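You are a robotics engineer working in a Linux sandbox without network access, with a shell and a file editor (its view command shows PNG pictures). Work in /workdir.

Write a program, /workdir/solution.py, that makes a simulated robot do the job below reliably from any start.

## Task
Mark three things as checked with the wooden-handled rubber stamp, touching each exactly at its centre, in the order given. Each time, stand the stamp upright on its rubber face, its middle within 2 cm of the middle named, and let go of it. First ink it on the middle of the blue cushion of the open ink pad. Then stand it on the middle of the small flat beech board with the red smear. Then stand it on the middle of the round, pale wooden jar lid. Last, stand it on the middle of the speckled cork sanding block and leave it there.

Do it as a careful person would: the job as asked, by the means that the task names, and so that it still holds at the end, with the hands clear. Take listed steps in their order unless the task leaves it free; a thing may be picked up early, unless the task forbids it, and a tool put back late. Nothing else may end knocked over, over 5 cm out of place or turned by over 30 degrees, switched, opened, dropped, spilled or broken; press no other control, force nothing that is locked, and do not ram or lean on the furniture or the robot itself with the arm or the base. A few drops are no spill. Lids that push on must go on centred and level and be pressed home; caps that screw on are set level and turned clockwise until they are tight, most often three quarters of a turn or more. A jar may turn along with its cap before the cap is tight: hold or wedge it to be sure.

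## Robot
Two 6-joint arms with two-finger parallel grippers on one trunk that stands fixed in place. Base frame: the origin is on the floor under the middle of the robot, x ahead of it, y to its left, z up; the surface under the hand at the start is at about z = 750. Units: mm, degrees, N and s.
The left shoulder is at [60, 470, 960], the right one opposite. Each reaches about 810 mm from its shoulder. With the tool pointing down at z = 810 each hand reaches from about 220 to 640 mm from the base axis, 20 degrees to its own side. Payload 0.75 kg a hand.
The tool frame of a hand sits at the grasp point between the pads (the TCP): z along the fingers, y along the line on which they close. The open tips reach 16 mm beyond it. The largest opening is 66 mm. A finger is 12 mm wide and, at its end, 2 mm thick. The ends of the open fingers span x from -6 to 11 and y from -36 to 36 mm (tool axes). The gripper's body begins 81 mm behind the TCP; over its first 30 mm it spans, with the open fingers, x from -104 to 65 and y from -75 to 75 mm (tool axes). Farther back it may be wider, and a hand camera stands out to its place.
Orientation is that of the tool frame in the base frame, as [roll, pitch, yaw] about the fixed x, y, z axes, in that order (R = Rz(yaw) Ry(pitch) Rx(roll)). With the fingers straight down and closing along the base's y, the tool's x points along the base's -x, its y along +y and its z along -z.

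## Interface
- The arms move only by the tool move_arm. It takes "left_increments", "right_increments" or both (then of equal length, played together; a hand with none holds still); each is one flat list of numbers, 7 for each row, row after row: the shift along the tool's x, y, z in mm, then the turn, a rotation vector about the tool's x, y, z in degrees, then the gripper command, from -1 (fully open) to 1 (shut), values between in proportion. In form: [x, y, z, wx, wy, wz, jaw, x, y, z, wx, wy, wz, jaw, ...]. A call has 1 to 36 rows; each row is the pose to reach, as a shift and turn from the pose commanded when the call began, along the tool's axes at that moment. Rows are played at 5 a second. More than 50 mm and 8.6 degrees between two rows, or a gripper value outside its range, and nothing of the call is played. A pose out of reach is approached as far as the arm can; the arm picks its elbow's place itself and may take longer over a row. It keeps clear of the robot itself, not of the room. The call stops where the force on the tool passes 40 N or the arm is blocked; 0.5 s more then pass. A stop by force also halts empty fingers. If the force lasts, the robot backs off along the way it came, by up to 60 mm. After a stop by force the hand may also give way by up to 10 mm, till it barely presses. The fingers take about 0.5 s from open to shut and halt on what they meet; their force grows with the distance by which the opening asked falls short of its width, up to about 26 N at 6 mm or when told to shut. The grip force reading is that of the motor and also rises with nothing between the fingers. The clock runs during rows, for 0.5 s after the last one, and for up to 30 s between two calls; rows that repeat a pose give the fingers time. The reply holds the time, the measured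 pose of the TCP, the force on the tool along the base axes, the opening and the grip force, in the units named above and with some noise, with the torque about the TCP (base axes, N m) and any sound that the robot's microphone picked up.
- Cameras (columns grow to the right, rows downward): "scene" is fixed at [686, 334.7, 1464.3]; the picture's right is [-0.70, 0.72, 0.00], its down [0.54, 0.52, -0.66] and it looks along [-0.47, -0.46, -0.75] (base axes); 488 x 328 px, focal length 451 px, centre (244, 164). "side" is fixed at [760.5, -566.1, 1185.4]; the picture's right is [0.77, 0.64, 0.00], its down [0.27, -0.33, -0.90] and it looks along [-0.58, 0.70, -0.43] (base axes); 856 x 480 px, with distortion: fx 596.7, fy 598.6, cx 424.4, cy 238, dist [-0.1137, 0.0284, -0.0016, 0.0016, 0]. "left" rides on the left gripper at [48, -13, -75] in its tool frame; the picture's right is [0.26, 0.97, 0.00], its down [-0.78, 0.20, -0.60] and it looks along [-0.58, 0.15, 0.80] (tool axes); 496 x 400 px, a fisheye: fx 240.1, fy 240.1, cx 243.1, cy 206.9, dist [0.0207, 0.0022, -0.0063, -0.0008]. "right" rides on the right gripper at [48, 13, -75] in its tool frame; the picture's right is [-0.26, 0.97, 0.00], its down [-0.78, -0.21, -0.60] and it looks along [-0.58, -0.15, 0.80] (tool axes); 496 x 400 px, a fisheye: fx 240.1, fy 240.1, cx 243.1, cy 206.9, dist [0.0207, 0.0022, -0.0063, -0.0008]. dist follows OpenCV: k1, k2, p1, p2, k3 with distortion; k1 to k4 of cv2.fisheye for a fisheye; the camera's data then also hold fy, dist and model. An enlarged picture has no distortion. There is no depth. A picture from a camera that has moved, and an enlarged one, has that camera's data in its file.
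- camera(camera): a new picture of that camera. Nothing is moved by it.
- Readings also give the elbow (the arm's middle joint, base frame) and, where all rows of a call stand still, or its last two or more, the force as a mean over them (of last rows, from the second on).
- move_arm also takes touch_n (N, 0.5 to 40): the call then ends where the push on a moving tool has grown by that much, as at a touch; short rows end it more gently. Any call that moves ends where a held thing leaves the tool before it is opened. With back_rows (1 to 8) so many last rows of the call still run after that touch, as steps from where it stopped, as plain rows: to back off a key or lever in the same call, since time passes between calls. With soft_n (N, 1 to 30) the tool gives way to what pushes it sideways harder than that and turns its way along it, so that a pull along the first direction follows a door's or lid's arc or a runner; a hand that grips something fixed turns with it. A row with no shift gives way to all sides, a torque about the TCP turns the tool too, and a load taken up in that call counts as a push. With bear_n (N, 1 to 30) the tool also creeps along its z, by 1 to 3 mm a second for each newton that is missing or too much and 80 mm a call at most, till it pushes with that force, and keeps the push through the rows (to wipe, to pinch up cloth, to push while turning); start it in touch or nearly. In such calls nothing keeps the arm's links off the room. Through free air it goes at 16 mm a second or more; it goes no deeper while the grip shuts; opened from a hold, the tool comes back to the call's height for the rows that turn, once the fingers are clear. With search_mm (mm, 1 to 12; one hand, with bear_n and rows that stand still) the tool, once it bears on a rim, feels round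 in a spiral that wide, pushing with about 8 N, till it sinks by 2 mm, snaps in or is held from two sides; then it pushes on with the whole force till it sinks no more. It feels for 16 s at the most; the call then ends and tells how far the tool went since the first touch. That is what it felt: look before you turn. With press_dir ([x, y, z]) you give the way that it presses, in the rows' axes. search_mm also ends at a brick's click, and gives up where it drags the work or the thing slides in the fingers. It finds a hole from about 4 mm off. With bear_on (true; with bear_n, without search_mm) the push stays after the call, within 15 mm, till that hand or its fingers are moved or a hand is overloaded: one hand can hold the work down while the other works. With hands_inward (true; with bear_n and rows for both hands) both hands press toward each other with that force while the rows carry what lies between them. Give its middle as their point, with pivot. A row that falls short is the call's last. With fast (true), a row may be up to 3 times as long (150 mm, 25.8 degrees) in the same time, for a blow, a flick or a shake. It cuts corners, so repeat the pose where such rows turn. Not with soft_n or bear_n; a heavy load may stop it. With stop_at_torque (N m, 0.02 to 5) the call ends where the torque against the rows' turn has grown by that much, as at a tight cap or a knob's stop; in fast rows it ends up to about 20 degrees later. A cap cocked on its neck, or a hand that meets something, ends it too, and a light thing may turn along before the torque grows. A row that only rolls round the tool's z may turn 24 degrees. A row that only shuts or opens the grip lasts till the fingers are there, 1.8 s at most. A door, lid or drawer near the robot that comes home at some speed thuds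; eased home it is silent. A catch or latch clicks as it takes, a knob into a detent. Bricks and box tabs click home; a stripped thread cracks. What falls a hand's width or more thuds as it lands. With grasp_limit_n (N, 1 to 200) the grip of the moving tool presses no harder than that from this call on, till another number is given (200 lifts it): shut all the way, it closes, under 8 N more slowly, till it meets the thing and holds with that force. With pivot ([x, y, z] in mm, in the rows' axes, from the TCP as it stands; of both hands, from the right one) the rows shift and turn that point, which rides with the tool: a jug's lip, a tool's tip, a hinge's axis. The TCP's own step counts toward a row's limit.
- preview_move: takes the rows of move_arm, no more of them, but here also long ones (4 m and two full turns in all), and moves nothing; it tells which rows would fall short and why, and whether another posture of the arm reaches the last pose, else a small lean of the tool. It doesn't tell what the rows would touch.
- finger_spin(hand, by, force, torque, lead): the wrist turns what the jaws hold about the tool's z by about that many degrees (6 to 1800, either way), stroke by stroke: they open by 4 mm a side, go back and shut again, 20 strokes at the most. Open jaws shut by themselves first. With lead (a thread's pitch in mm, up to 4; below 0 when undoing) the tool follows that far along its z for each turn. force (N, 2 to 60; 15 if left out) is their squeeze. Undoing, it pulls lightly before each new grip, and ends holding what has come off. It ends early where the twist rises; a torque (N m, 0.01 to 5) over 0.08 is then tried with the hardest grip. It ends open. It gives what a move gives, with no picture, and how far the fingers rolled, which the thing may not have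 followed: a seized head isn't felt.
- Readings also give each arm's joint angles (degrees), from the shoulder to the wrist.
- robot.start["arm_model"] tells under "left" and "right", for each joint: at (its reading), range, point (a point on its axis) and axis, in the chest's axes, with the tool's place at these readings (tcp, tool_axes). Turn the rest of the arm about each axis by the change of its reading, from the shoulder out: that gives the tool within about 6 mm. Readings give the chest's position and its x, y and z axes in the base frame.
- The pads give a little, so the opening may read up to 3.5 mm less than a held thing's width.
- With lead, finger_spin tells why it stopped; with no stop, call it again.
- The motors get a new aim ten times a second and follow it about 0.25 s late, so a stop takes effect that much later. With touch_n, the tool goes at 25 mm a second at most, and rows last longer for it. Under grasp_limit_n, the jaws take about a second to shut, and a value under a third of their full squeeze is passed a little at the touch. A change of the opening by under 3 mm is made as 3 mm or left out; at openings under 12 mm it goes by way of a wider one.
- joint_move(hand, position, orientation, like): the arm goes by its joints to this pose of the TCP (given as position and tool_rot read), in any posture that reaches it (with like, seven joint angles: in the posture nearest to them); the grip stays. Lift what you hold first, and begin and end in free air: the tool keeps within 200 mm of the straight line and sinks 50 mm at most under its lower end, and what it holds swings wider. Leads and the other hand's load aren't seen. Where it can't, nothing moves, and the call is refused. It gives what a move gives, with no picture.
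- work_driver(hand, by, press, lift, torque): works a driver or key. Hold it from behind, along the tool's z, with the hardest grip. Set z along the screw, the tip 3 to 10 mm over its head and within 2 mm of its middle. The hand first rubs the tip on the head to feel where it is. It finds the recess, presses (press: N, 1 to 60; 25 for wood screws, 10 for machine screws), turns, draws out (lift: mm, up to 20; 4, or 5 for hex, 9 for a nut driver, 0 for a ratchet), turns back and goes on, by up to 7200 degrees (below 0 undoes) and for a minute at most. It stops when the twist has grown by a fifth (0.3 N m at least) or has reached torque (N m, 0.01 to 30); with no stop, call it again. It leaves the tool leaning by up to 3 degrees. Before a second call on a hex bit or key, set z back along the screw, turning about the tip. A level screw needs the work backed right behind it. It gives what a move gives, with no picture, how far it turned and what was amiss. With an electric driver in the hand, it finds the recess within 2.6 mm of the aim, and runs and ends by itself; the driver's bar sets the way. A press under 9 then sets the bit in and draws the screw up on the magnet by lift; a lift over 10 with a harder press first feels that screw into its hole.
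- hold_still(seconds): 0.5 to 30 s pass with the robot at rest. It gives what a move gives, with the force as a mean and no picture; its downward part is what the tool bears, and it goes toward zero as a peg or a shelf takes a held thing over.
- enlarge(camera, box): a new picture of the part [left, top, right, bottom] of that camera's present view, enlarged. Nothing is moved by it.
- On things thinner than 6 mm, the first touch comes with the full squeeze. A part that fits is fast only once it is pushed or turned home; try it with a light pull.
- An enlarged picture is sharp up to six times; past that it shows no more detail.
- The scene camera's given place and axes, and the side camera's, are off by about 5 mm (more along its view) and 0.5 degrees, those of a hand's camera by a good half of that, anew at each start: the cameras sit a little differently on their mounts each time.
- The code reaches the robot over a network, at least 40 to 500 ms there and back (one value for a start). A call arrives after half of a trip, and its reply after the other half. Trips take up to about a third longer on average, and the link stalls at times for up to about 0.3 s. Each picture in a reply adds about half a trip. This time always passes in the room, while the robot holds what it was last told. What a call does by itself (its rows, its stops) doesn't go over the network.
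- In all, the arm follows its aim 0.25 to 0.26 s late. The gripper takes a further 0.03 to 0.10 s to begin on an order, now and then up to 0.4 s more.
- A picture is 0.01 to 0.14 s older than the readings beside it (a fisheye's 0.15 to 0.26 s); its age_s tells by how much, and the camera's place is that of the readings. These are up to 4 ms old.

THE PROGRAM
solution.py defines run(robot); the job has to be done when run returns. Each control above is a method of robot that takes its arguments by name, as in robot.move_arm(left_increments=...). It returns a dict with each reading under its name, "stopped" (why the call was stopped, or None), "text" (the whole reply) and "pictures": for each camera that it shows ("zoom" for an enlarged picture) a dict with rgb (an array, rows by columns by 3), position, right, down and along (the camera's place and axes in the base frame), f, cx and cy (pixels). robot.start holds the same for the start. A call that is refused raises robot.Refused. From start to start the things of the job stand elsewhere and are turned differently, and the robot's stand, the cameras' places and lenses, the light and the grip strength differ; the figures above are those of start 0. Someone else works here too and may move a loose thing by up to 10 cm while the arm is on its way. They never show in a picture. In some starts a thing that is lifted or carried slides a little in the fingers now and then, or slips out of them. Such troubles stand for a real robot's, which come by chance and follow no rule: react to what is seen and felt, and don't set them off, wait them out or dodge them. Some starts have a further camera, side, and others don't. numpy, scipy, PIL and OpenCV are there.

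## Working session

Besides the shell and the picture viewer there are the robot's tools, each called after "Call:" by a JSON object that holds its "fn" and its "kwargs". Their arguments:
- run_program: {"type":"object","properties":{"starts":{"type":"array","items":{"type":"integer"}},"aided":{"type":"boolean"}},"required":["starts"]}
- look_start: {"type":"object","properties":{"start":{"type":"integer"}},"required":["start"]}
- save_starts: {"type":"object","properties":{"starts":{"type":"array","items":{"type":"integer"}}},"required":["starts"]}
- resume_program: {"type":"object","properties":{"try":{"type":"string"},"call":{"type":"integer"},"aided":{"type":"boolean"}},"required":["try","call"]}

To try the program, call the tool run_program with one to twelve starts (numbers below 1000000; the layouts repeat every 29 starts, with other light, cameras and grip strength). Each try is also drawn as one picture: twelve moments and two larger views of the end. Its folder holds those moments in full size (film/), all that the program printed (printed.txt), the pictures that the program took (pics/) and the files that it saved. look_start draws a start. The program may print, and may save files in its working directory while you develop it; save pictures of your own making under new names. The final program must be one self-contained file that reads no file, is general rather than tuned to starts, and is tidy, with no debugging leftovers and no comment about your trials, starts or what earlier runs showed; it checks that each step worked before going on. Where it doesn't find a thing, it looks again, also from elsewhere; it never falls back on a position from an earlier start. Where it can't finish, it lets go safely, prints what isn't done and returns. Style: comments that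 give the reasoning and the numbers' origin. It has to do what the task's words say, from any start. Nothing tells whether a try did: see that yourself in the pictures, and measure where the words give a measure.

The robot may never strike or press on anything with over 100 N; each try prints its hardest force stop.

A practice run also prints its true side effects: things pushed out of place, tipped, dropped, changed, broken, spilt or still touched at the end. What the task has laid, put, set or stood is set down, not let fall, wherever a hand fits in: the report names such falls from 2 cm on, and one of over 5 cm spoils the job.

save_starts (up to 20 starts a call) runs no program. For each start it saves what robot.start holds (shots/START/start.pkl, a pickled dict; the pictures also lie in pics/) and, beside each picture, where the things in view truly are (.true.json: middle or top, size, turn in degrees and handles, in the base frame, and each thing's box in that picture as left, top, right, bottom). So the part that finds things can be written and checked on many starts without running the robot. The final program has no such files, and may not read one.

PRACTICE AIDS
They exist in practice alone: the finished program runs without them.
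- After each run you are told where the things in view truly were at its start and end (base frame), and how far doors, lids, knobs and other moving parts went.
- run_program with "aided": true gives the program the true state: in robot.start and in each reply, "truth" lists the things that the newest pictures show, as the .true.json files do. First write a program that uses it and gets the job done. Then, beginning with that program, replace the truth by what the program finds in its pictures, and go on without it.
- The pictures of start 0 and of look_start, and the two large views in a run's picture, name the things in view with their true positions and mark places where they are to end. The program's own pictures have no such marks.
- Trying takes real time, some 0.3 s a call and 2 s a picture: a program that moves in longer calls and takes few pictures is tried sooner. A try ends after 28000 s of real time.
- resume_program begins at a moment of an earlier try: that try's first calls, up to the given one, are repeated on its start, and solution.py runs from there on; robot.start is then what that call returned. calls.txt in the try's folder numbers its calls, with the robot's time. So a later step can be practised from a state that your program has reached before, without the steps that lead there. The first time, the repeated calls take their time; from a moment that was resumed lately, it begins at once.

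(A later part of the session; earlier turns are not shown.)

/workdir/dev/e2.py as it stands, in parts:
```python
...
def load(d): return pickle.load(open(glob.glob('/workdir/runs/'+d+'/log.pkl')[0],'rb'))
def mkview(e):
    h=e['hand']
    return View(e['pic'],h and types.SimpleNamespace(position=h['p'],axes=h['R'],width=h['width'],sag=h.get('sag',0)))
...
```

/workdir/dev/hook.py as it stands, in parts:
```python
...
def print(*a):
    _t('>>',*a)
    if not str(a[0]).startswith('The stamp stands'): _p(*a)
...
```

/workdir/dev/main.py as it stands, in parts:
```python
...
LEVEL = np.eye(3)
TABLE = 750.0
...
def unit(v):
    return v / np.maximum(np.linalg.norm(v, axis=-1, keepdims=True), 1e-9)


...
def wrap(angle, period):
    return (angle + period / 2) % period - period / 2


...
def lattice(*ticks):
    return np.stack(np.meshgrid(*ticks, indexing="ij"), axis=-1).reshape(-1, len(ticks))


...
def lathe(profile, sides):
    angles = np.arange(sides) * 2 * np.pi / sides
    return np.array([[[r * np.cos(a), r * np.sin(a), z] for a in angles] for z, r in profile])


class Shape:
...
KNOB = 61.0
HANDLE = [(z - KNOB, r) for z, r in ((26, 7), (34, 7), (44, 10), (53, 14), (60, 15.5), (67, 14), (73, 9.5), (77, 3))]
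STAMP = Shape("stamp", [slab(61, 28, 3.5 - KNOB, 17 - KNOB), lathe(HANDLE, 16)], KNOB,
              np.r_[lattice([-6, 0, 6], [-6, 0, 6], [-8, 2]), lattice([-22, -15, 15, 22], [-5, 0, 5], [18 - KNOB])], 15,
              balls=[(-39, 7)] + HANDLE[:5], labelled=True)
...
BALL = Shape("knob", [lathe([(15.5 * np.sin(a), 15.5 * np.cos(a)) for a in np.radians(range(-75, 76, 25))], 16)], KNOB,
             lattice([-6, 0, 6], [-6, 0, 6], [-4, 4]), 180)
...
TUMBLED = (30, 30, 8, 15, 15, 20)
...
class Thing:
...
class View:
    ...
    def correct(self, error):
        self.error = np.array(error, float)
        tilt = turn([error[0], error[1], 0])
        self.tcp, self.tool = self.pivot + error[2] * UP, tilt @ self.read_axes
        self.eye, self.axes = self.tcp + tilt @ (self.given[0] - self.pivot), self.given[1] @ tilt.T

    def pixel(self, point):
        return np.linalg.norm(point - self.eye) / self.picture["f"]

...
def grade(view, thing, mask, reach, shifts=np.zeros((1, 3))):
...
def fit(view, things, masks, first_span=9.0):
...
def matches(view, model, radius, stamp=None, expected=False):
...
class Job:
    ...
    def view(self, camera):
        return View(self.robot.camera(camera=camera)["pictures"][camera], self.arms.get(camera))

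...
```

View /workdir/dev/v.png

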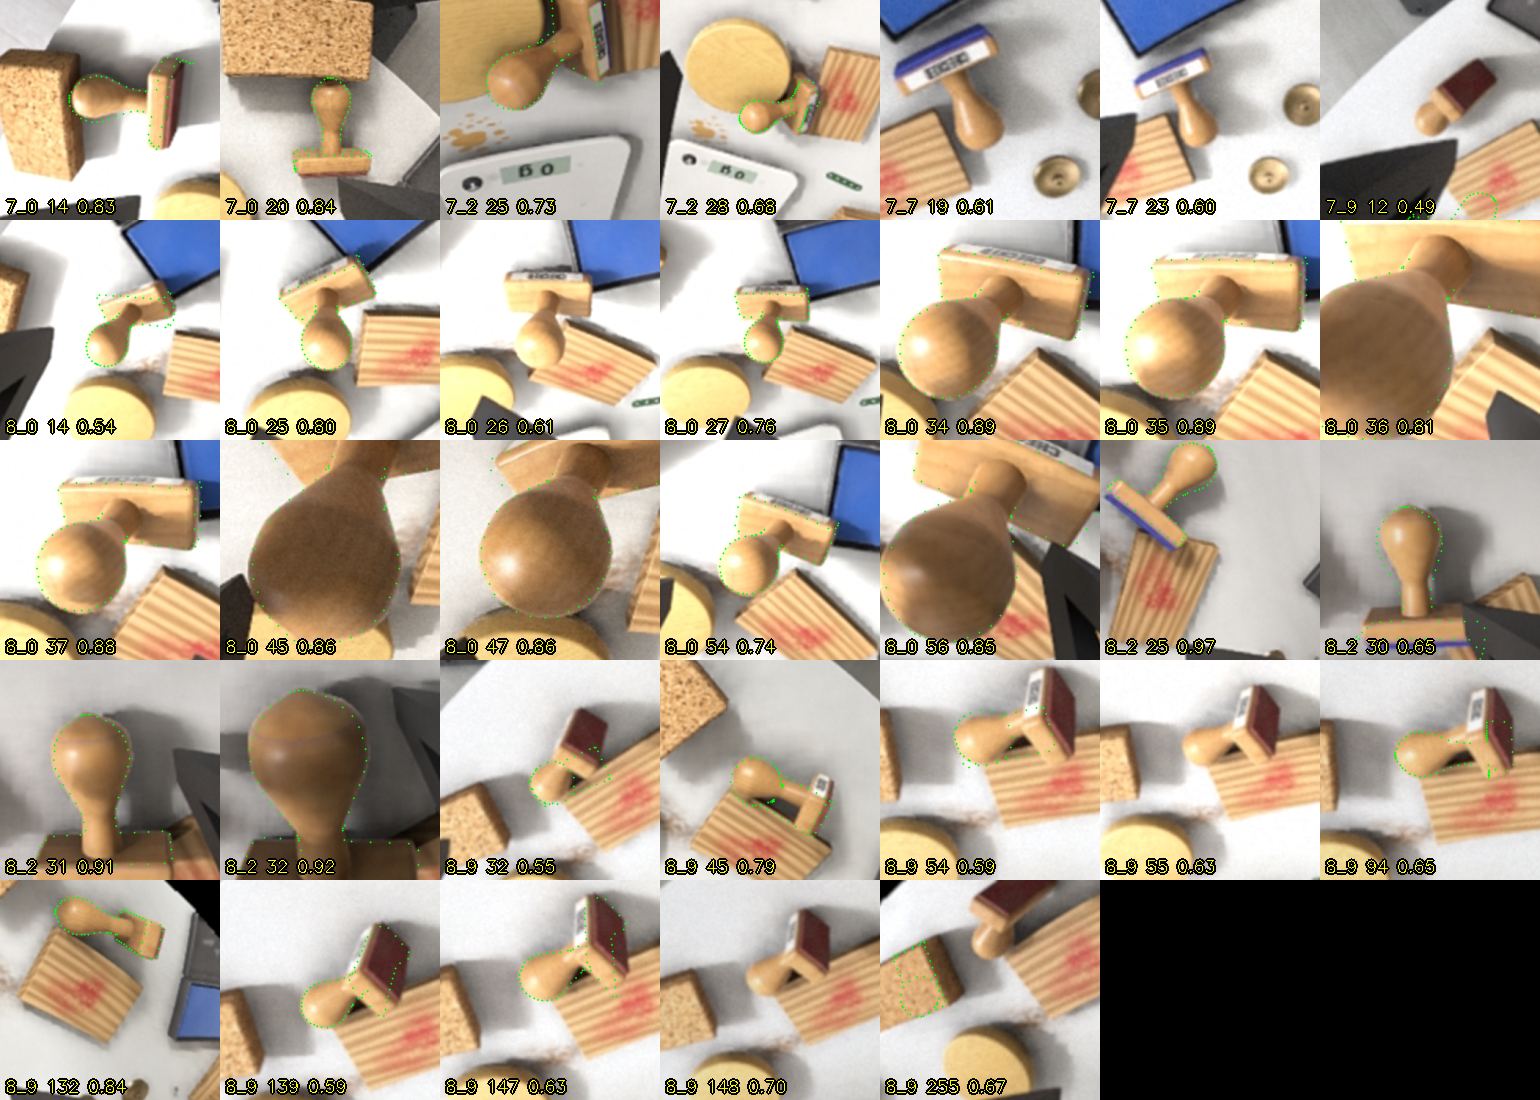

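```bash
cd /workdir/dev; cat > t46.py <<'E'
from e2 import *
import main,time
from multiprocessing import Pool
PEAR=Shape("stamp",[lathe([(19-KNOB,7)]+HANDLE,16)],KNOB,np.r_[lattice([-6,0,6],[-6,0,6],[-8,2]),lattice([0],[0],[-35,-30,-25,-20,-15])],15,balls=HANDLE[:5])
main.TURNED=(STAMP,BALL,PEAR)
ATT=Rot.from_euler("ZY",lattice(range(0,360,10),range(40,111,14)),degrees=True).as_matrix()
def pear(view,spot,radius):
    before,rays,found=view.error,[],[]
    knobs=[knob for height in (20,45,70) for knob,_ in matches(view,Thing(BALL,np.r_[spot[:2],TABLE+height],LEVEL),radius)]
    for knob in sorted(knobs,key=lambda t:-t.score):
        ray=unit(knob.position-view.eye)
        if knob.score<0.5 or len(rays)==4 or any(ray@o>0.997 for o in rays): continue
        rays.append(ray); heights=np.arange(15.5,70,7)
        shifts=np.outer((TABLE+heights-knob.position[2])/ray[2],ray); tries=[]
        for axes in ATT:
            low=heights-KNOB*axes[2,2]
            sc=grade(view,Thing(PEAR,knob.position,axes),view.open,2.5,shifts)[0]*(low>5)*(low<48)
            tries.append((sc.max(),Thing(PEAR,knob.position+shifts[sc.argmax()],axes,TUMBLED)))
        for _,s in sorted(tries,key=lambda t:-t[0])[:5]:
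            fit(view,[s],[view.open]); found.append((s,view.error)); view.correct(before)
    return sorted(found,key=lambda m:-m[0].score)
def job(a):
    d,i,e=a
    v=mkview(e); t=e['truth']['rubber stamp']; k=np.array(t['handles'][0]); up=unit(k-t['c']); t0=time.time()
    F=pear(v,k+[30,-30,0],150)
    hd=lambda u:np.degrees(np.arctan2(u[1],u[0]))
    s='%s %d tilt %d px %.1f %.1fs '%(d[2:],i,t['tilt'],v.pixel(k),time.time()-t0)+' | '.join('%.2f d%.0f z%.0f t%.0f h%.0f'%(th.score,np.linalg.norm((th.position-k)[:2]),th.position[2]-k[2],np.degrees(np.arccos(th.axes[2,2])),wrap(hd(th.axes[:,2])-hd(up),360)) for th,_ in F[:3])
    far=[th.score for th,_ in F if np.linalg.norm((th.position-k)[:2])>45]
    return s+'  FALSE %.2f'%max(far+[0])
if __name__=='__main__':
    cv2.setNumThreads(1)
    for s in Pool(2).map(job,pickle.load(open('fallen.pkl','rb'))): print(s)
E
OMP_NUM_THREADS=1 python3 t46.py
```

```text
7_start0 14 tilt 89 px 1.1 0.4s 0.91 d8 z-0 t99 h13 | 0.90 d8 z23 t45 h-32 | 0.90 d2 z7 t107 h18  FALSE 0.67
7_start0 20 tilt 89 px 1.2 0.7s 0.85 d9 z33 t57 h14 | 0.83 d4 z13 t71 h9 | 0.82 d2 z6 t111 h-3  FALSE 0.73
7_start2 25 tilt 56 px 0.8 0.4s 0.76 d11 z5 t54 h8 | 0.73 d11 z1 t51 h-116 | 0.71 d11 z5 t63 h15  FALSE 0.70
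7_start2 28 tilt 56 px 1.4 0.4s 0.75 d8 z-1 t51 h-100 | 0.75 d6 z-1 t57 h-90 | 0.73 d7 z-1 t51 h-65  FALSE 0.70
7_start7 19 tilt 89 px 1.0 0.7s 1.00 d12 z-0 t85 h-0 | 0.96 d12 z0 t100 h-2 | 0.95 d13 z2 t106 h-3  FALSE 0.81
7_start7 23 tilt 89 px 1.2 0.5s 0.98 d16 z-1 t83 h0 | 0.98 d15 z12 t64 h6 | 0.98 d15 z6 t82 h1  FALSE 0.84
7_start9 12 tilt 108 px 1.3 0.5s 0.73 d31 z42 t40 h162 | 0.66 d124 z6 t97 h177 | 0.63 d124 z-0 t84 h-173  FALSE 0.66
8_start0 14 tilt 19 px 1.1 0.5s 0.70 d9 z-9 t50 h-134 | 0.64 d9 z-9 t50 h-129 | 0.62 d13 z-15 t49 h-126  FALSE 0.60
8_start0 25 tilt 19 px 0.9 0.7s 0.85 d3 z-2 t56 h-110 | 0.85 d3 z-1 t40 h-112 | 0.84 d4 z-1 t55 h-100  FALSE 0.68
8_start0 26 tilt 19 px 1.0 0.7s 0.69 d146 z-38 t68 h167 | 0.68 d4 z-52 t107 h-18 | 0.68 d167 z-32 t98 h49  FALSE 0.69
8_start0 27 tilt 19 px 1.2 0.7s 0.74 d5 z-1 t40 h-92 | 0.74 d5 z-1 t54 h-93 | 0.72 d5 z-1 t55 h-108  FALSE 0.70
8_start0 34 tilt 19 px 0.5 0.5s 0.92 d8 z2 t54 h-122 | 0.91 d8 z2 t40 h-145 | 0.90 d9 z2 t40 h-91  FALSE 0.72
8_start0 35 tilt 19 px 0.5 0.4s 0.95 d7 z0 t40 h-123 | 0.93 d8 z0 t42 h-93 | 0.93 d8 z0 t40 h-84  FALSE 0.00
8_start0 36 tilt 19 px 0.3 0.5s 0.86 d8 z-0 t70 h-158 | 0.84 d8 z0 t42 h-142 | 0.83 d8 z1 t66 h-101  FALSE 0.57
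8_start0 37 tilt 19 px 0.5 0.5s 0.92 d7 z1 t42 h-94 | 0.91 d7 z1 t40 h-83 | 0.91 d7 z1 t40 h-110  FALSE 0.55
8_start0 45 tilt 19 px 0.3 0.7s 0.81 d10 z2 t52 h-92 | 0.74 d10 z1 t41 h-158 | 0.73 d10 z1 t50 h-156  FALSE 0.43
8_start0 47 tilt 19 px 0.4 0.6s 0.96 d10 z1 t39 h-133 | 0.93 d9 z0 t41 h-109 | 0.93 d9 z1 t56 h-132  FALSE 0.00
8_start0 54 tilt 19 px 0.8 0.7s 0.76 d7 z0 t56 h-109 | 0.76 d7 z0 t56 h-99 | 0.75 d8 z0 t39 h-101  FALSE 0.68
8_start0 56 tilt 19 px 0.4 0.7s 0.89 d8 z1 t43 h-112 | 0.87 d8 z1 t65 h-65 | 0.86 d8 z1 t56 h-72  FALSE 0.67
8_start2 25 tilt 97 px 1.2 0.2s 0.98 d26 z6 t99 h5 | 0.97 d25 z6 t101 h4 | 0.95 d26 z6 t82 h11  FALSE 0.00
8_start2 30 tilt 97 px 0.8 0.2s 0.92 d13 z17 t81 h7 | 0.92 d12 z1 t97 h5 | 0.91 d11 z1 t112 h4  FALSE 0.00
8_start2 31 tilt 97 px 0.6 0.3s 0.92 d8 z14 t96 h4 | 0.91 d8 z6 t107 h4 | 0.90 d8 z3 t109 h4  FALSE 0.00
8_start2 32 tilt 97 px 0.4 0.4s 0.89 d7 z9 t103 h5 | 0.88 d6 z6 t107 h5 | 0.86 d7 z8 t93 h5  FALSE 0.66
8_start9 32 tilt 108 px 1.2 0.4s 0.76 d15 z40 t36 h-157 | 0.69 d5 z13 t83 h4 | 0.69 d7 z19 t68 h2  FALSE 0.61
8_start9 45 tilt 108 px 1.1 0.3s 0.79 d7 z41 t58 h-11 | 0.78 d9 z48 t55 h-14 | 0.75 d5 z35 t69 h-5  FALSE 0.00
8_start9 54 tilt 108 px 1.0 0.4s 0.73 d8 z26 t50 h-65 | 0.65 d2 z13 t62 h-64 | 0.65 d15 z39 t38 h-48  FALSE 0.64
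8_start9 55 tilt 108 px 1.2 0.7s 0.72 d17 z40 t41 h-137 | 0.70 d17 z41 t41 h-126 | 0.69 d17 z40 t39 h-104  FALSE 0.67
8_start9 94 tilt 108 px 1.0 0.4s 0.70 d13 z39 t36 h-135 | 0.69 d14 z40 t39 h-127 | 0.68 d10 z33 t52 h-58  FALSE 0.65
8_start9 132 tilt 108 px 1.3 0.7s 0.84 d17 z-2 t95 h6 | 0.83 d17 z-2 t95 h7 | 0.81 d21 z5 t83 h5  FALSE 0.72
8_start9 139 tilt 108 px 1.0 0.5s 0.75 d6 z-2 t111 h2 | 0.70 d17 z40 t40 h-146 | 0.68 d17 z40 t40 h-138  FALSE 0.64
8_start9 147 tilt 108 px 1.0 0.3s 0.70 d15 z39 t40 h-103 | 0.67 d7 z25 t48 h-72 | 0.64 d16 z40 t35 h-48  FALSE 0.00
8_start9 148 tilt 108 px 1.3 0.7s 0.74 d16 z41 t40 h-129 | 0.72 d101 z27 t56 h-152 | 0.71 d112 z6 t109 h160  FALSE 0.72
8_start9 255 tilt 108 px 1.2 0.5s 0.75 d19 z27 t50 h164 | 0.60 d27 z40 t39 h176 | 0.59 d28 z40 t40 h162  FALSE 0.58
```

```bash
cd /workdir && ls dev | head -100 && wc -l dev/main.py dev/hook.py dev/main_v2.py && cat dev/build.sh && sed -n 1,420p dev/main.py
```

```text
aided.py
build.sh
buildf.py
data.py
e2.py
ev.py
exp1.py
exp2.py
fallen.pkl
fault.py
flow0.pkl
flow1.pkl
fp0.pkl
fp1.pkl
hand.pkl
hook.py
kin.py
m1.png
m2.png
m3.png
m4.png
m5.png
main.py
main_v1.py
main_v2.py
mkfallen.py
mkhand.py
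mont.py
motion.py
plans.py
runmont.py
slides.py
stampc.pkl
summ.py
surf.pkl
t1.py
t10.py
t11.py
t12.py
t13.py
t14.py
t15.py
t2.py
t20.py
t21.py
t22.pkl
t22.py
t23.py
t24.py
t25.py
t26.py
t27.py
t28.py
t29.py
t3.py
t30.py
t31.pkl
t31.py
t32.py
t33.pkl
t33.py
t34.py
t35.py
t4.py
t40.py
t41.py
t42.py
t43.py
t44.py
t45.py
t46.py
t5.py
t6.py
t7.py
t8.py
t9.py
v.png
vision.py
  896 dev/main.py
   74 dev/hook.py
  827 dev/main_v2.py
 1797 total
cd /workdir; cat dev/main.py dev/hook.py > solution.py; python3 -m py_compile solution.py && rm -rf __pycache__
import cv2
import numpy as np
from scipy.spatial.transform import Rotation as Rot

UP = np.array([0.0, 0.0, 1.0])
LEVEL = np.eye(3)
TABLE = 750.0
BENCH = np.array([[190.0, -390.0], [690.0, 390.0]])
TRUNK_FRONT, TRUNK_TOP = 165.0, 830.0
OPEN, SHUT = -1.0, 1.0


class Setback(Exception):
    pass


def unit(v):
    return v / np.maximum(np.linalg.norm(v, axis=-1, keepdims=True), 1e-9)


def ramp(value, zero, one):
    return np.clip((value - zero) / (one - zero), 0.0, 1.0)


def wrap(angle, period):
    return (angle + period / 2) % period - period / 2


def turn(vector):
    return Rot.from_rotvec(vector, degrees=True).as_matrix()


def lattice(*ticks):
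    return np.stack(np.meshgrid(*ticks, indexing="ij"), axis=-1).reshape(-1, len(ticks))


def slab(length, width, low, high):
    corners = np.array([[1, 1], [-1, 1], [-1, -1], [1, -1]]) * [length / 2, width / 2]
    return np.array([[[x, y, z] for x, y in corners] for z in (low, high)])


def lathe(profile, sides):
    angles = np.arange(sides) * 2 * np.pi / sides
    return np.array([[[r * np.cos(a), r * np.sin(a), z] for a in angles] for z, r in profile])


class Shape:
    def __init__(self, name, parts, height, face, yaw_step=10, colour="wood", balls=(), labelled=False):
        self.name, self.parts, self.height, self.face = name, parts, height, face
        self.yaw_step, self.colour, self.balls = yaw_step, colour, balls
        pieces = []
        for rings in parts:
            around, rise = np.roll(rings, -1, axis=1) - rings, rings[1:] - rings[:-1]
            sides = unit(np.cross(around[:-1], rise))
            if labelled and rings is parts[0]:
                sides[0, ::2] = unit(0.05 * sides[0, ::2] - UP)
            cap = np.broadcast_to(UP, sides[:1].shape)
            faces = np.concatenate([-cap if rings is parts[0] else sides[:1], sides, cap])
            for edges in (rings, around, faces[:-1], faces[1:]), (rings[:-1], rise, np.roll(sides, 1, axis=1), sides):
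                for begin, run, one, other in zip(*(e.reshape(-1, 3) for e in edges)):
                    count = int(np.ceil(np.linalg.norm(run) / 7))
                    pieces += [(begin + run * (i + 0.5) / count, run / count, one, other) for i in range(count)]
        self.edges = np.array(pieces).transpose(1, 0, 2)

    def outline(self, eye):
        points, runs, one, other = self.edges
        sight = unit(points - eye)
        facing = np.sort([(sight * one).sum(1), (sight * other).sum(1)], axis=0)
        rim = facing[0] * facing[1] < 0
        if self.balls:
            rim |= (facing[1] < -0.15) & (np.abs((one * other).sum(1)) < 0.3) & (np.maximum(one[:, 2], other[:, 2]) > 0.99)
        points, across = points[rim], np.cross(sight[rim], runs[rim])
        normals = unit(across) * np.sign((across * (one + other)[rim]).sum(1))[:, None]
        lengths = np.linalg.norm(across, axis=1)
        keep, beside = lengths > 0.7, points + 1.5 * normals - eye
        for z, radius in self.balls:
            depth = unit(beside) @ (z * UP - eye)
            keep &= (((z * UP - eye) ** 2).sum() - depth ** 2 > radius ** 2) | (depth > np.linalg.norm(beside, axis=1))
        return points[keep], normals[keep], lengths[keep]


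KNOB = 61.0
HANDLE = [(z - KNOB, r) for z, r in ((26, 7), (34, 7), (44, 10), (53, 14), (60, 15.5), (67, 14), (73, 9.5), (77, 3))]
STAMP = Shape("stamp", [slab(61, 28, 3.5 - KNOB, 17 - KNOB), lathe(HANDLE, 16)], KNOB,
              np.r_[lattice([-6, 0, 6], [-6, 0, 6], [-8, 2]), lattice([-22, -15, 15, 22], [-5, 0, 5], [18 - KNOB])], 15,
              balls=[(-39, 7)] + HANDLE[:5], labelled=True)
BULB = Shape("knob", [lathe(HANDLE[2:], 16)], KNOB, None)
BALL = Shape("knob", [lathe([(15.5 * np.sin(a), 15.5 * np.cos(a)) for a in np.radians(range(-75, 76, 25))], 16)], KNOB,
             lattice([-6, 0, 6], [-6, 0, 6], [-4, 4]), 180)
TURNED = (STAMP, BALL)
CUSHION = Shape("blue cushion", [slab(102, 64, -0.5, 0)], 14, lattice(range(-40, 41, 4), range(-24, 25, 4), [0]), colour="blue")
BOARD = Shape("beech board", [slab(109, 69, -12, 0)], 12, lattice(range(-44, 45, 2), range(-26, 27, 2), [0]))
LID = Shape("jar lid", [lathe([(-15, 50), (-2, 50), (0, 48)], 48)], 25, lathe([(0, r) for r in (20, 30, 40)], 48).reshape(-1, 3), 180)
BLOCK = Shape("cork block", [slab(108, 60, -30, 0)], 30, lattice(range(-44, 45, 2), range(-22, 23, 2), [0]))
TARGETS = [CUSHION, BOARD, LID, BLOCK]
YAW_SLACK = {CUSHION: 10, BOARD: np.inf, LID: np.inf, BLOCK: 60}
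STANDING = (30, 30, 0.5, 0.3, 0.3, 20)
SHARE = 0.36
GRIPPED = (1.5, 1.5, 1.5, 1, 1, 3)
TUMBLED = (30, 30, 8, 15, 15, 20)
FALLS = [((90, 0, 0), 15.5), ((0, 108, 0), 15.5), ((75, 0, 0), 29), ((55, 0, 0), 45), ((90, 0, 0), 42), ((15, 0, 0), 65)]
ATTITUDES = Rot.from_euler("ZYZ", lattice(range(0, 360, 15), range(0, 109, 18), range(0, 180, 20)), degrees=True).as_matrix()
UNWIND = 35.0


class Thing:
    def __init__(self, shape, position, axes, slack=STANDING):
        self.shape, self.position, self.axes, self.slack = shape, np.array(position, float), axes, slack
        self.score = self.seen = self.spread = 0.0

    @property
    def yaw(self):
        return np.degrees(np.arctan2(self.axes[1, 0], self.axes[0, 0]))

    @property
    def foot(self):
        return self.place(-self.shape.height * UP)

    @property
    def fallen(self):
        return self.axes[2, 2] < 0.8

    def turned_from(self, other):
        return 0.0 if self.shape is LID else abs(wrap(self.yaw - other.yaw, 180))

    def covers(self, point):
        return np.all(np.abs((point - self.position) @ self.axes)[:2] < self.shape.parts[0].max(axis=(0, 1))[:2])

    def place(self, points):
        return points @ self.axes.T + self.position

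    def outline(self, view):
        points, normals, lengths = self.shape.outline((view.eye - self.position) @ self.axes)
        return self.place(points), normals @ self.axes.T, lengths


class View:
    def __init__(self, picture, arm=None):
        self.picture = picture
        self.given = np.array(picture["position"]), np.array([picture[k] for k in ("right", "down", "along")])
        self.pivot, self.read_axes = (arm.position, arm.axes) if arm else (self.given[0], LEVEL)
        self.doubt = np.array([3.0, 3.0, 4.0] if arm else [0.5, 0.5, 5.0])
        self.correct(np.zeros(3))
        rgb = cv2.GaussianBlur(picture["rgb"].astype(np.float32), (0, 0), 0.8)
        high, low = rgb.max(axis=2), rgb.min(axis=2)
        grey = rgb[(high > 70) & (high < 250) & (low > 0.82 * high)]
        if len(grey) > 500:
            rgb = np.where((low > 245)[..., None], rgb, rgb / np.median(grey / grey.mean(axis=1, keepdims=True), axis=0))
        red, green, blue = cv2.split(rgb)
        warm = (red - blue) / (red + blue + 20)
        self.yellow = (2 * green - red - blue) / (red + green + blue + 30)
        light = np.log(rgb.mean(axis=2) + 15)
        self.maps = {"wood": ramp(warm, 0.03, 0.33), "blue": ramp(-warm, 0.05, 0.45)}
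        self.features = cv2.medianBlur(cv2.merge([light / 0.15, warm / 0.08, self.yellow / 0.025]), 5)
        self.fine = cv2.GaussianBlur(light, (0, 0), 0.7) - cv2.GaussianBlur(light, (0, 0), 2)
        self.rough = cv2.medianBlur(np.abs(self.fine), 5)
        self.tan = (ramp(warm, 0.04, 0.15) * ramp(warm, 0.48, 0.4) * ramp(self.yellow, -0.06, -0.03)
                    * np.maximum(ramp(self.yellow, 0.05, 0.03), high > 245))
        self.open = np.ones(high.shape, np.uint8)
        if picture.get("model") == "fisheye":
            rows, columns = np.indices(high.shape)
            self.open[np.hypot(columns - picture["cx"], rows - picture["cy"]) > picture["f"]] = 0
        if arm:
            for side in (-1, 1):
                rings = [lattice(xs, side * (arm.width / 2 + np.array([0, thick])), [z]) @ arm.axes.T + arm.position
                         for z, xs, thick in ((16, (-6, 7), 3), (-40, (-20, 24), 27), (-70, (-25, 32), 45))]
                for a, b in zip(rings, rings[1:]):
                    self.open &= 1 - self.cover(np.linspace(a, b, 8), 5)
            self.correct(arm.sag * UP)

    def correct(self, error):
        self.error = np.array(error, float)
        tilt = turn([error[0], error[1], 0])
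        self.tcp, self.tool = self.pivot + error[2] * UP, tilt @ self.read_axes
        self.eye, self.axes = self.tcp + tilt @ (self.given[0] - self.pivot), self.given[1] @ tilt.T

    def pixel(self, point):
        return np.linalg.norm(point - self.eye) / self.picture["f"]

    def project(self, points):
        p = self.picture
        x, y, z = np.moveaxis((points - self.eye) @ self.axes.T, -1, 0)
        if p.get("model") == "fisheye":
            radius = np.hypot(x, y) + 1e-9
            angle = np.arctan2(radius, z)
            scale = angle * np.polyval([*p["dist"][::-1], 1], np.minimum(angle * angle, 2)) / radius
        else:
            scale = 1 / np.maximum(z, 0.01)
            if "dist" in p:
                scale = scale * np.polyval([p["dist"][1], p["dist"][0], 1], np.minimum((x * x + y * y) * scale ** 2, 1))
        return np.stack([p["cx"] + p["f"] * x * scale, p["cy"] + p.get("fy", p["f"]) * y * scale], axis=-1)

    def cover(self, points, margin):
        mask = np.zeros_like(self.open)
        pixels = self.project(points.reshape(-1, 3))
        pixels = pixels[np.abs(pixels).max(axis=1) < 10000]
        if len(pixels):
            hull = cv2.convexHull(pixels.astype(np.int32))
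            cv2.fillConvexPoly(mask, hull, 1)
            cv2.polylines(mask, [hull], True, 1, 2 * margin)
        return mask

    def clear_of(self, stamp):
        mask = self.open.copy()
        if stamp:
            for part in STAMP.parts:
                mask &= 1 - self.cover(stamp.place(part), 4)
        return mask


def sample(image, pixels):
    if not pixels.size:
        return np.zeros(pixels.shape[:-1] + image.shape[2:], image.dtype)
    flat = np.ascontiguousarray(pixels.reshape(-1, pixels.shape[-2], 2), np.float32)
    how = cv2.INTER_NEAREST if image.dtype == np.uint8 else cv2.INTER_LINEAR
    return cv2.remap(image, flat, None, how).reshape(pixels.shape[:-1] + image.shape[2:])


def edge(view, shape, mask, points, steps):
    inner, outer = view.project(points - steps), view.project(points + steps)
    inside, outside = sample(view.maps[shape.colour], inner), sample(view.maps[shape.colour], outer)
    drop = np.maximum(inside - outside, 0)
    sure = ramp(drop / (inside + 0.2), 0.15, 0.5)
    if shape in TURNED:
        middle, aside = (inner + outer) / 2, (outer - inner)[..., ::-1] * [0.5, -0.5]
        across, along = (((sample(view.features, a) - sample(view.features, b)) ** 2).sum(axis=-1)
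                         for a, b in ((inner, outer), (middle - aside, middle + aside)))
        line = ramp(inside, 0.15, 0.4) * across / (across + 6 * along + 0.06)
        drop, sure = np.maximum(drop, 0.5 * line * np.tanh(np.sqrt(across))), np.maximum(sure, line)
    return drop, sure, sample(mask, inner) * sample(mask, outer)


def grade(view, thing, mask, reach, shifts=np.zeros((1, 3))):
    points, normals, lengths = thing.outline(view)
    _, sure, seen = edge(view, thing.shape, mask, points + shifts[:, None], reach * normals)
    weights = lengths / lengths.sum()
    share = seen @ weights
    score = (sure * seen) @ weights / np.maximum(share, 0.75 if thing.shape in TURNED else SHARE)
    if thing.shape in TURNED:
        pixels = view.project(thing.place(thing.shape.face) + shifts[:, None])
        grain = 0.011 * max(1.0, view.pixel(thing.position) / 0.8)
        seen = sample(mask, pixels)
        plain = sample(view.tan, pixels) * ramp(sample(view.rough, pixels), 2 * grain, grain)
        score = score * ramp((plain * seen).sum(axis=1) / np.maximum(seen.sum(axis=1), len(thing.shape.face) / 2), 0.0, 0.75)
    return score, share


def surface(view, thing, mask):
    if thing.shape in TURNED:
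        return 1.0
    points = thing.place(thing.shape.face)
    points = points[sample(mask, view.project(points)[None])[0] > 0]
    if len(points) < 0.08 * len(thing.shape.face):
        return 0.0
    pixels = view.project(points)[None]
    coloured = ramp(np.mean(sample(view.maps[thing.shape.colour], pixels) > 0.15), 0.6, 0.9)
    rough, yellow = np.median(sample(view.rough, pixels)), sample(view.yellow, pixels)
    if thing.shape is CUSHION:
        return coloured * ramp(rough, 0.03, 0.02)
    if thing.shape is LID:
        return coloured * ramp(rough, 0.015, 0.01) * ramp(np.median(yellow), 0.0, 0.025)
    lengthwise = unit(view.project(points + thing.axes[:, 0]) - pixels)
    along, across = (np.median(np.abs(sample(view.fine, pixels + step) - sample(view.fine, pixels - step))) + 1e-6
                     for step in (lengthwise, lengthwise[..., ::-1] * [1, -1]))
    smear = np.mean(yellow < np.median(yellow) - 0.03)
    if thing.shape is BOARD:
        hidden = 1 - len(points) / len(BOARD.face)
        return coloured * ramp(along / across, 0.75, 0.55) * ramp(smear + 0.2 * hidden, 0.0, 0.06)
    return coloured * ramp(abs(np.log(along / across)), 0.7, 0.4) * ramp(rough, 0.005, 0.009) * ramp(smear, 0.1, 0.04)


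def search(view, model, mask, radius):
    shape = model.shape
    pitch, tile, reach = (3.0, 12, 2.5) if shape in TURNED else (5.0, 10, 5.0)
    ticks = pitch * np.arange(-(radius // pitch), radius // pitch + 1)
    grid = (model.position + lattice(ticks, ticks, [0])).reshape(len(ticks), -1, 3)
    pixels = view.project(grid)
    likely = (sample(cv2.blur(view.maps[shape.colour], (9, 9)), pixels) > 0.25) | (sample(view.open - mask, pixels) > 0)
    likely &= np.all((grid[..., :2] > BENCH[0]) & (grid[..., :2] < BENCH[1]), axis=-1)
    scores, yaws = np.zeros(likely.shape), np.zeros(likely.shape)
    for i, j in lattice(*[range(0, len(ticks), tile)] * 2):
        rows, columns = np.nonzero(likely[i:i + tile, j:j + tile])
        if len(rows):
            at = rows + i, columns + j
            middle = grid[at].mean(axis=0)
            for yaw in np.arange(0, 180 if model.axes[2, 2] > 0.99 else 360, shape.yaw_step):
                score, _ = grade(view, Thing(shape, middle, turn(yaw * UP) @ model.axes), mask, reach, grid[at] - middle)
                yaws[at] = np.where(score > scores[at], yaw, yaws[at])
                scores[at] = np.maximum(score, scores[at])
    found = []
    while len(found) < 4 and scores.max() > 0.25:
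        at = np.unravel_index(scores.argmax(), scores.shape)
        found.append(Thing(shape, grid[at], turn(yaws[at] * UP) @ model.axes, model.slack))
        scores[np.linalg.norm(grid - grid[at], axis=2) < 4 * pitch] = 0
    return found


def fit(view, things, masks, first_span=9.0):
    first, prior = [(t.position, t.axes) for t in things], view.error
    doubt = np.concatenate([view.doubt, [0.5]] + [t.slack for t in things])
    state = np.zeros(len(doubt))
    for span in np.minimum([9, 7, 5, 4, 3, 2.5, 2, 2], first_span):
        normal, right = np.diag(doubt ** -2.0), -state / doubt ** 2
        offsets = np.linspace(-span, span, 25)
        for k, (thing, mask) in enumerate(zip(things, masks)):
            points, normals, lengths = thing.outline(view)
            pixel = view.pixel(thing.position)
            reach = max(1.0, 1.5 * pixel)
            line = points[:, None] + (offsets + state[3] * pixel)[:, None] * normals[:, None]
            drop, sure, seen = edge(view, thing.shape, mask, line, reach * normals[:, None])
            pull = (drop * seen) ** 3 * np.exp(-0.5 * (offsets / span) ** 2)
            pull *= np.abs(offsets - offsets[pull.argmax(axis=1), None]) <= 1.5 * reach
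            miss = pull @ offsets / (pull.sum(axis=1) + 1e-9)
            weights = lengths / 7 * (sure * seen).max(axis=1) * seen[:, 12] / ((1 + (2 * miss / span) ** 2) * (1 + pixel)) ** 2
            slopes = np.zeros((len(points), len(state)))
            slopes[:, :2] = -np.radians(np.cross(points - view.tcp, normals))[:, :2]
            slopes[:, 2], slopes[:, 3] = -normals[:, 2], pixel
            slopes[:, 4 + 6 * k:10 + 6 * k] = np.c_[normals, np.radians(np.cross(points - thing.position, normals))]
            normal += slopes.T @ (weights[:, None] * slopes)
            right += slopes.T @ (weights * miss)
        state += np.linalg.solve(normal, right)
        view.correct(prior + state[:3])
        for thing, (position, axes), change in zip(things, first, state[4:].reshape(-1, 6)):
            thing.position, thing.axes = position + change[:3], turn(change[3:]) @ axes
    for k, (thing, mask) in enumerate(zip(things, masks)):
        (thing.score,), (thing.seen,) = grade(view, thing, mask, max(1.3, 2 * view.pixel(thing.position)))
        thing.spread = np.linalg.eigvalsh(normal[4 + 6 * k:, 4 + 6 * k:][:2, :2])[0] ** -0.5


def matches(view, model, radius, stamp=None, expected=False):
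    mask, before, found = view.clear_of(stamp), view.error, []
    for thing in search(view, model, mask, radius):
        fit(view, [thing], [mask])
        unmoved = expected and np.linalg.norm(thing.position - model.position) < 25 and thing.turned_from(model) < 12
        thing.score *= max(surface(view, thing, mask), 0.8 * unmoved)
        found.append((thing, view.error))
        view.correct(before)
    return sorted(found, key=lambda match: -match[0].score)


def tumbled(view, spot, radius):
    before, rays, found = view.error, [], []
    knobs = [knob for height in (20, 45, 70) for knob, _ in matches(view, Thing(BALL, np.r_[spot[:2], TABLE + height], LEVEL), radius)]
    for knob in sorted(knobs, key=lambda thing: -thing.score):
        ray = unit(knob.position - view.eye)
        if knob.score < 0.5 or len(rays) == 3 or any(ray @ other > 0.997 for other in rays):
            continue
        rays.append(ray)
        heights = np.arange(15.5, 93, 7)
        shifts = np.outer((TABLE + heights - knob.position[2]) / ray[2], ray)
        tries = []
        for axes in ATTITUDES:
            lowest = heights + min((STAMP.parts[0] @ axes[2]).min(), -15.5)
            scores = grade(view, Thing(STAMP, knob.position, axes), view.open, 3.5, shifts)[0] * (-5 < lowest) * (lowest < 35)
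            tries.append((scores.max(), Thing(STAMP, knob.position + shifts[scores.argmax()], axes, TUMBLED)))
        for _, stamp in sorted(tries, key=lambda t: -t[0])[:6]:
            fit(view, [stamp], [view.open])
            found.append((stamp, view.error))
            view.correct(before)
    return sorted(found, key=lambda match: -match[0].score)


def locate(view, model, radius, stamp=None, expected=True):
    for thing, error in matches(view, model, radius, stamp, expected)[:1]:
        if thing.score > (0.44 if model.shape is STAMP else 0.65):
            view.correct(error)
            return thing
    return None


def in_fingers(view, gripped):
    error = view.error
    knob = Thing(BULB, gripped.position, gripped.axes, (3, 3, 3, 0.1, 0.1, 0.1))
    fit(view, [knob], [np.ones_like(view.open)])
    place = (knob.position - view.tcp) @ view.tool
    view.correct(error)
    position, ahead = view.tcp + view.tool @ place, unit(np.cross(view.tool[:, 1], UP))
    mask = view.open | view.cover(Thing(BULB, position, gripped.axes).place(BULB.parts[0]), 6)
    tries = []
    for swing, tip in lattice(range(-33, 34, 3), range(-15, 16, 3)):
        stamp = Thing(STAMP, position, turn(swing * view.tool[:, 1] + tip * ahead) @ gripped.axes, GRIPPED)
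        points, normals, lengths = stamp.outline(view)
        _, sure, seen = edge(view, STAMP, mask, points[None], 2 * normals)
        tilt = np.hypot(swing, tip)
        tries.append((((sure - 0.4) * seen)[0] @ lengths - 0.7 * tilt - 8 * (tilt > 0), stamp))
    stamp = max(tries, key=lambda t: t[0])[1]
    fit(view, [stamp], [mask], first_span=3)
    hold = (stamp.position - view.tcp) @ view.tool, view.tool.T @ stamp.axes
    view.correct(error)
    return hold if stamp.score > 0.5 else None


def tool_axes(azimuth, lean):
    return Rot.from_euler("ZY", [azimuth, -lean], degrees=True).as_matrix() @ np.diag([-1.0, 1.0, -1.0])


def pointing(azimuth, lean):
    azimuth, lean = np.broadcast_arrays(np.radians(azimuth), np.radians(lean))
    return np.stack([np.cos(azimuth) * np.sin(lean), np.sin(azimuth) * np.sin(lean), -np.cos(lean)], axis=-1)


class Chain:
    def __init__(self, start, side):
        model = start["arm_model"][side]
        origin, axes = np.array(start["chest position"]), np.array(start["chest axes"]).T
        self.used = [i for i, a in enumerate(model["axis"]) if np.linalg.norm(a) > 0.5]
        self.at = np.array(model["at"])[self.used]
        self.points = np.array(model["point"])[self.used] @ axes.T + origin
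        self.axes = unit(np.array(model["axis"])[self.used] @ axes.T)
        self.tcp = axes @ np.array(model["tcp"]) + origin
        self.tool = Rot.from_matrix(axes @ np.array(model["tool_axes"]).T).as_matrix()
        self.shoulder, elbow, wrist = self.points[1], self.points[2], self.points[4]
        self.span = np.linalg.norm(elbow - self.shoulder) + np.linalg.norm(wrist - elbow)
        self.hand = np.linalg.norm(self.tcp - wrist)

    def forward(self, joints):
        rotation, shift, points, axes = LEVEL, np.zeros(3), [], []
        for step, point, axis in zip(turn(self.axes * (joints - self.at)[:, None]), self.points, self.axes):
            points.append(rotation @ point + shift)
            axes.append(rotation @ axis)
```

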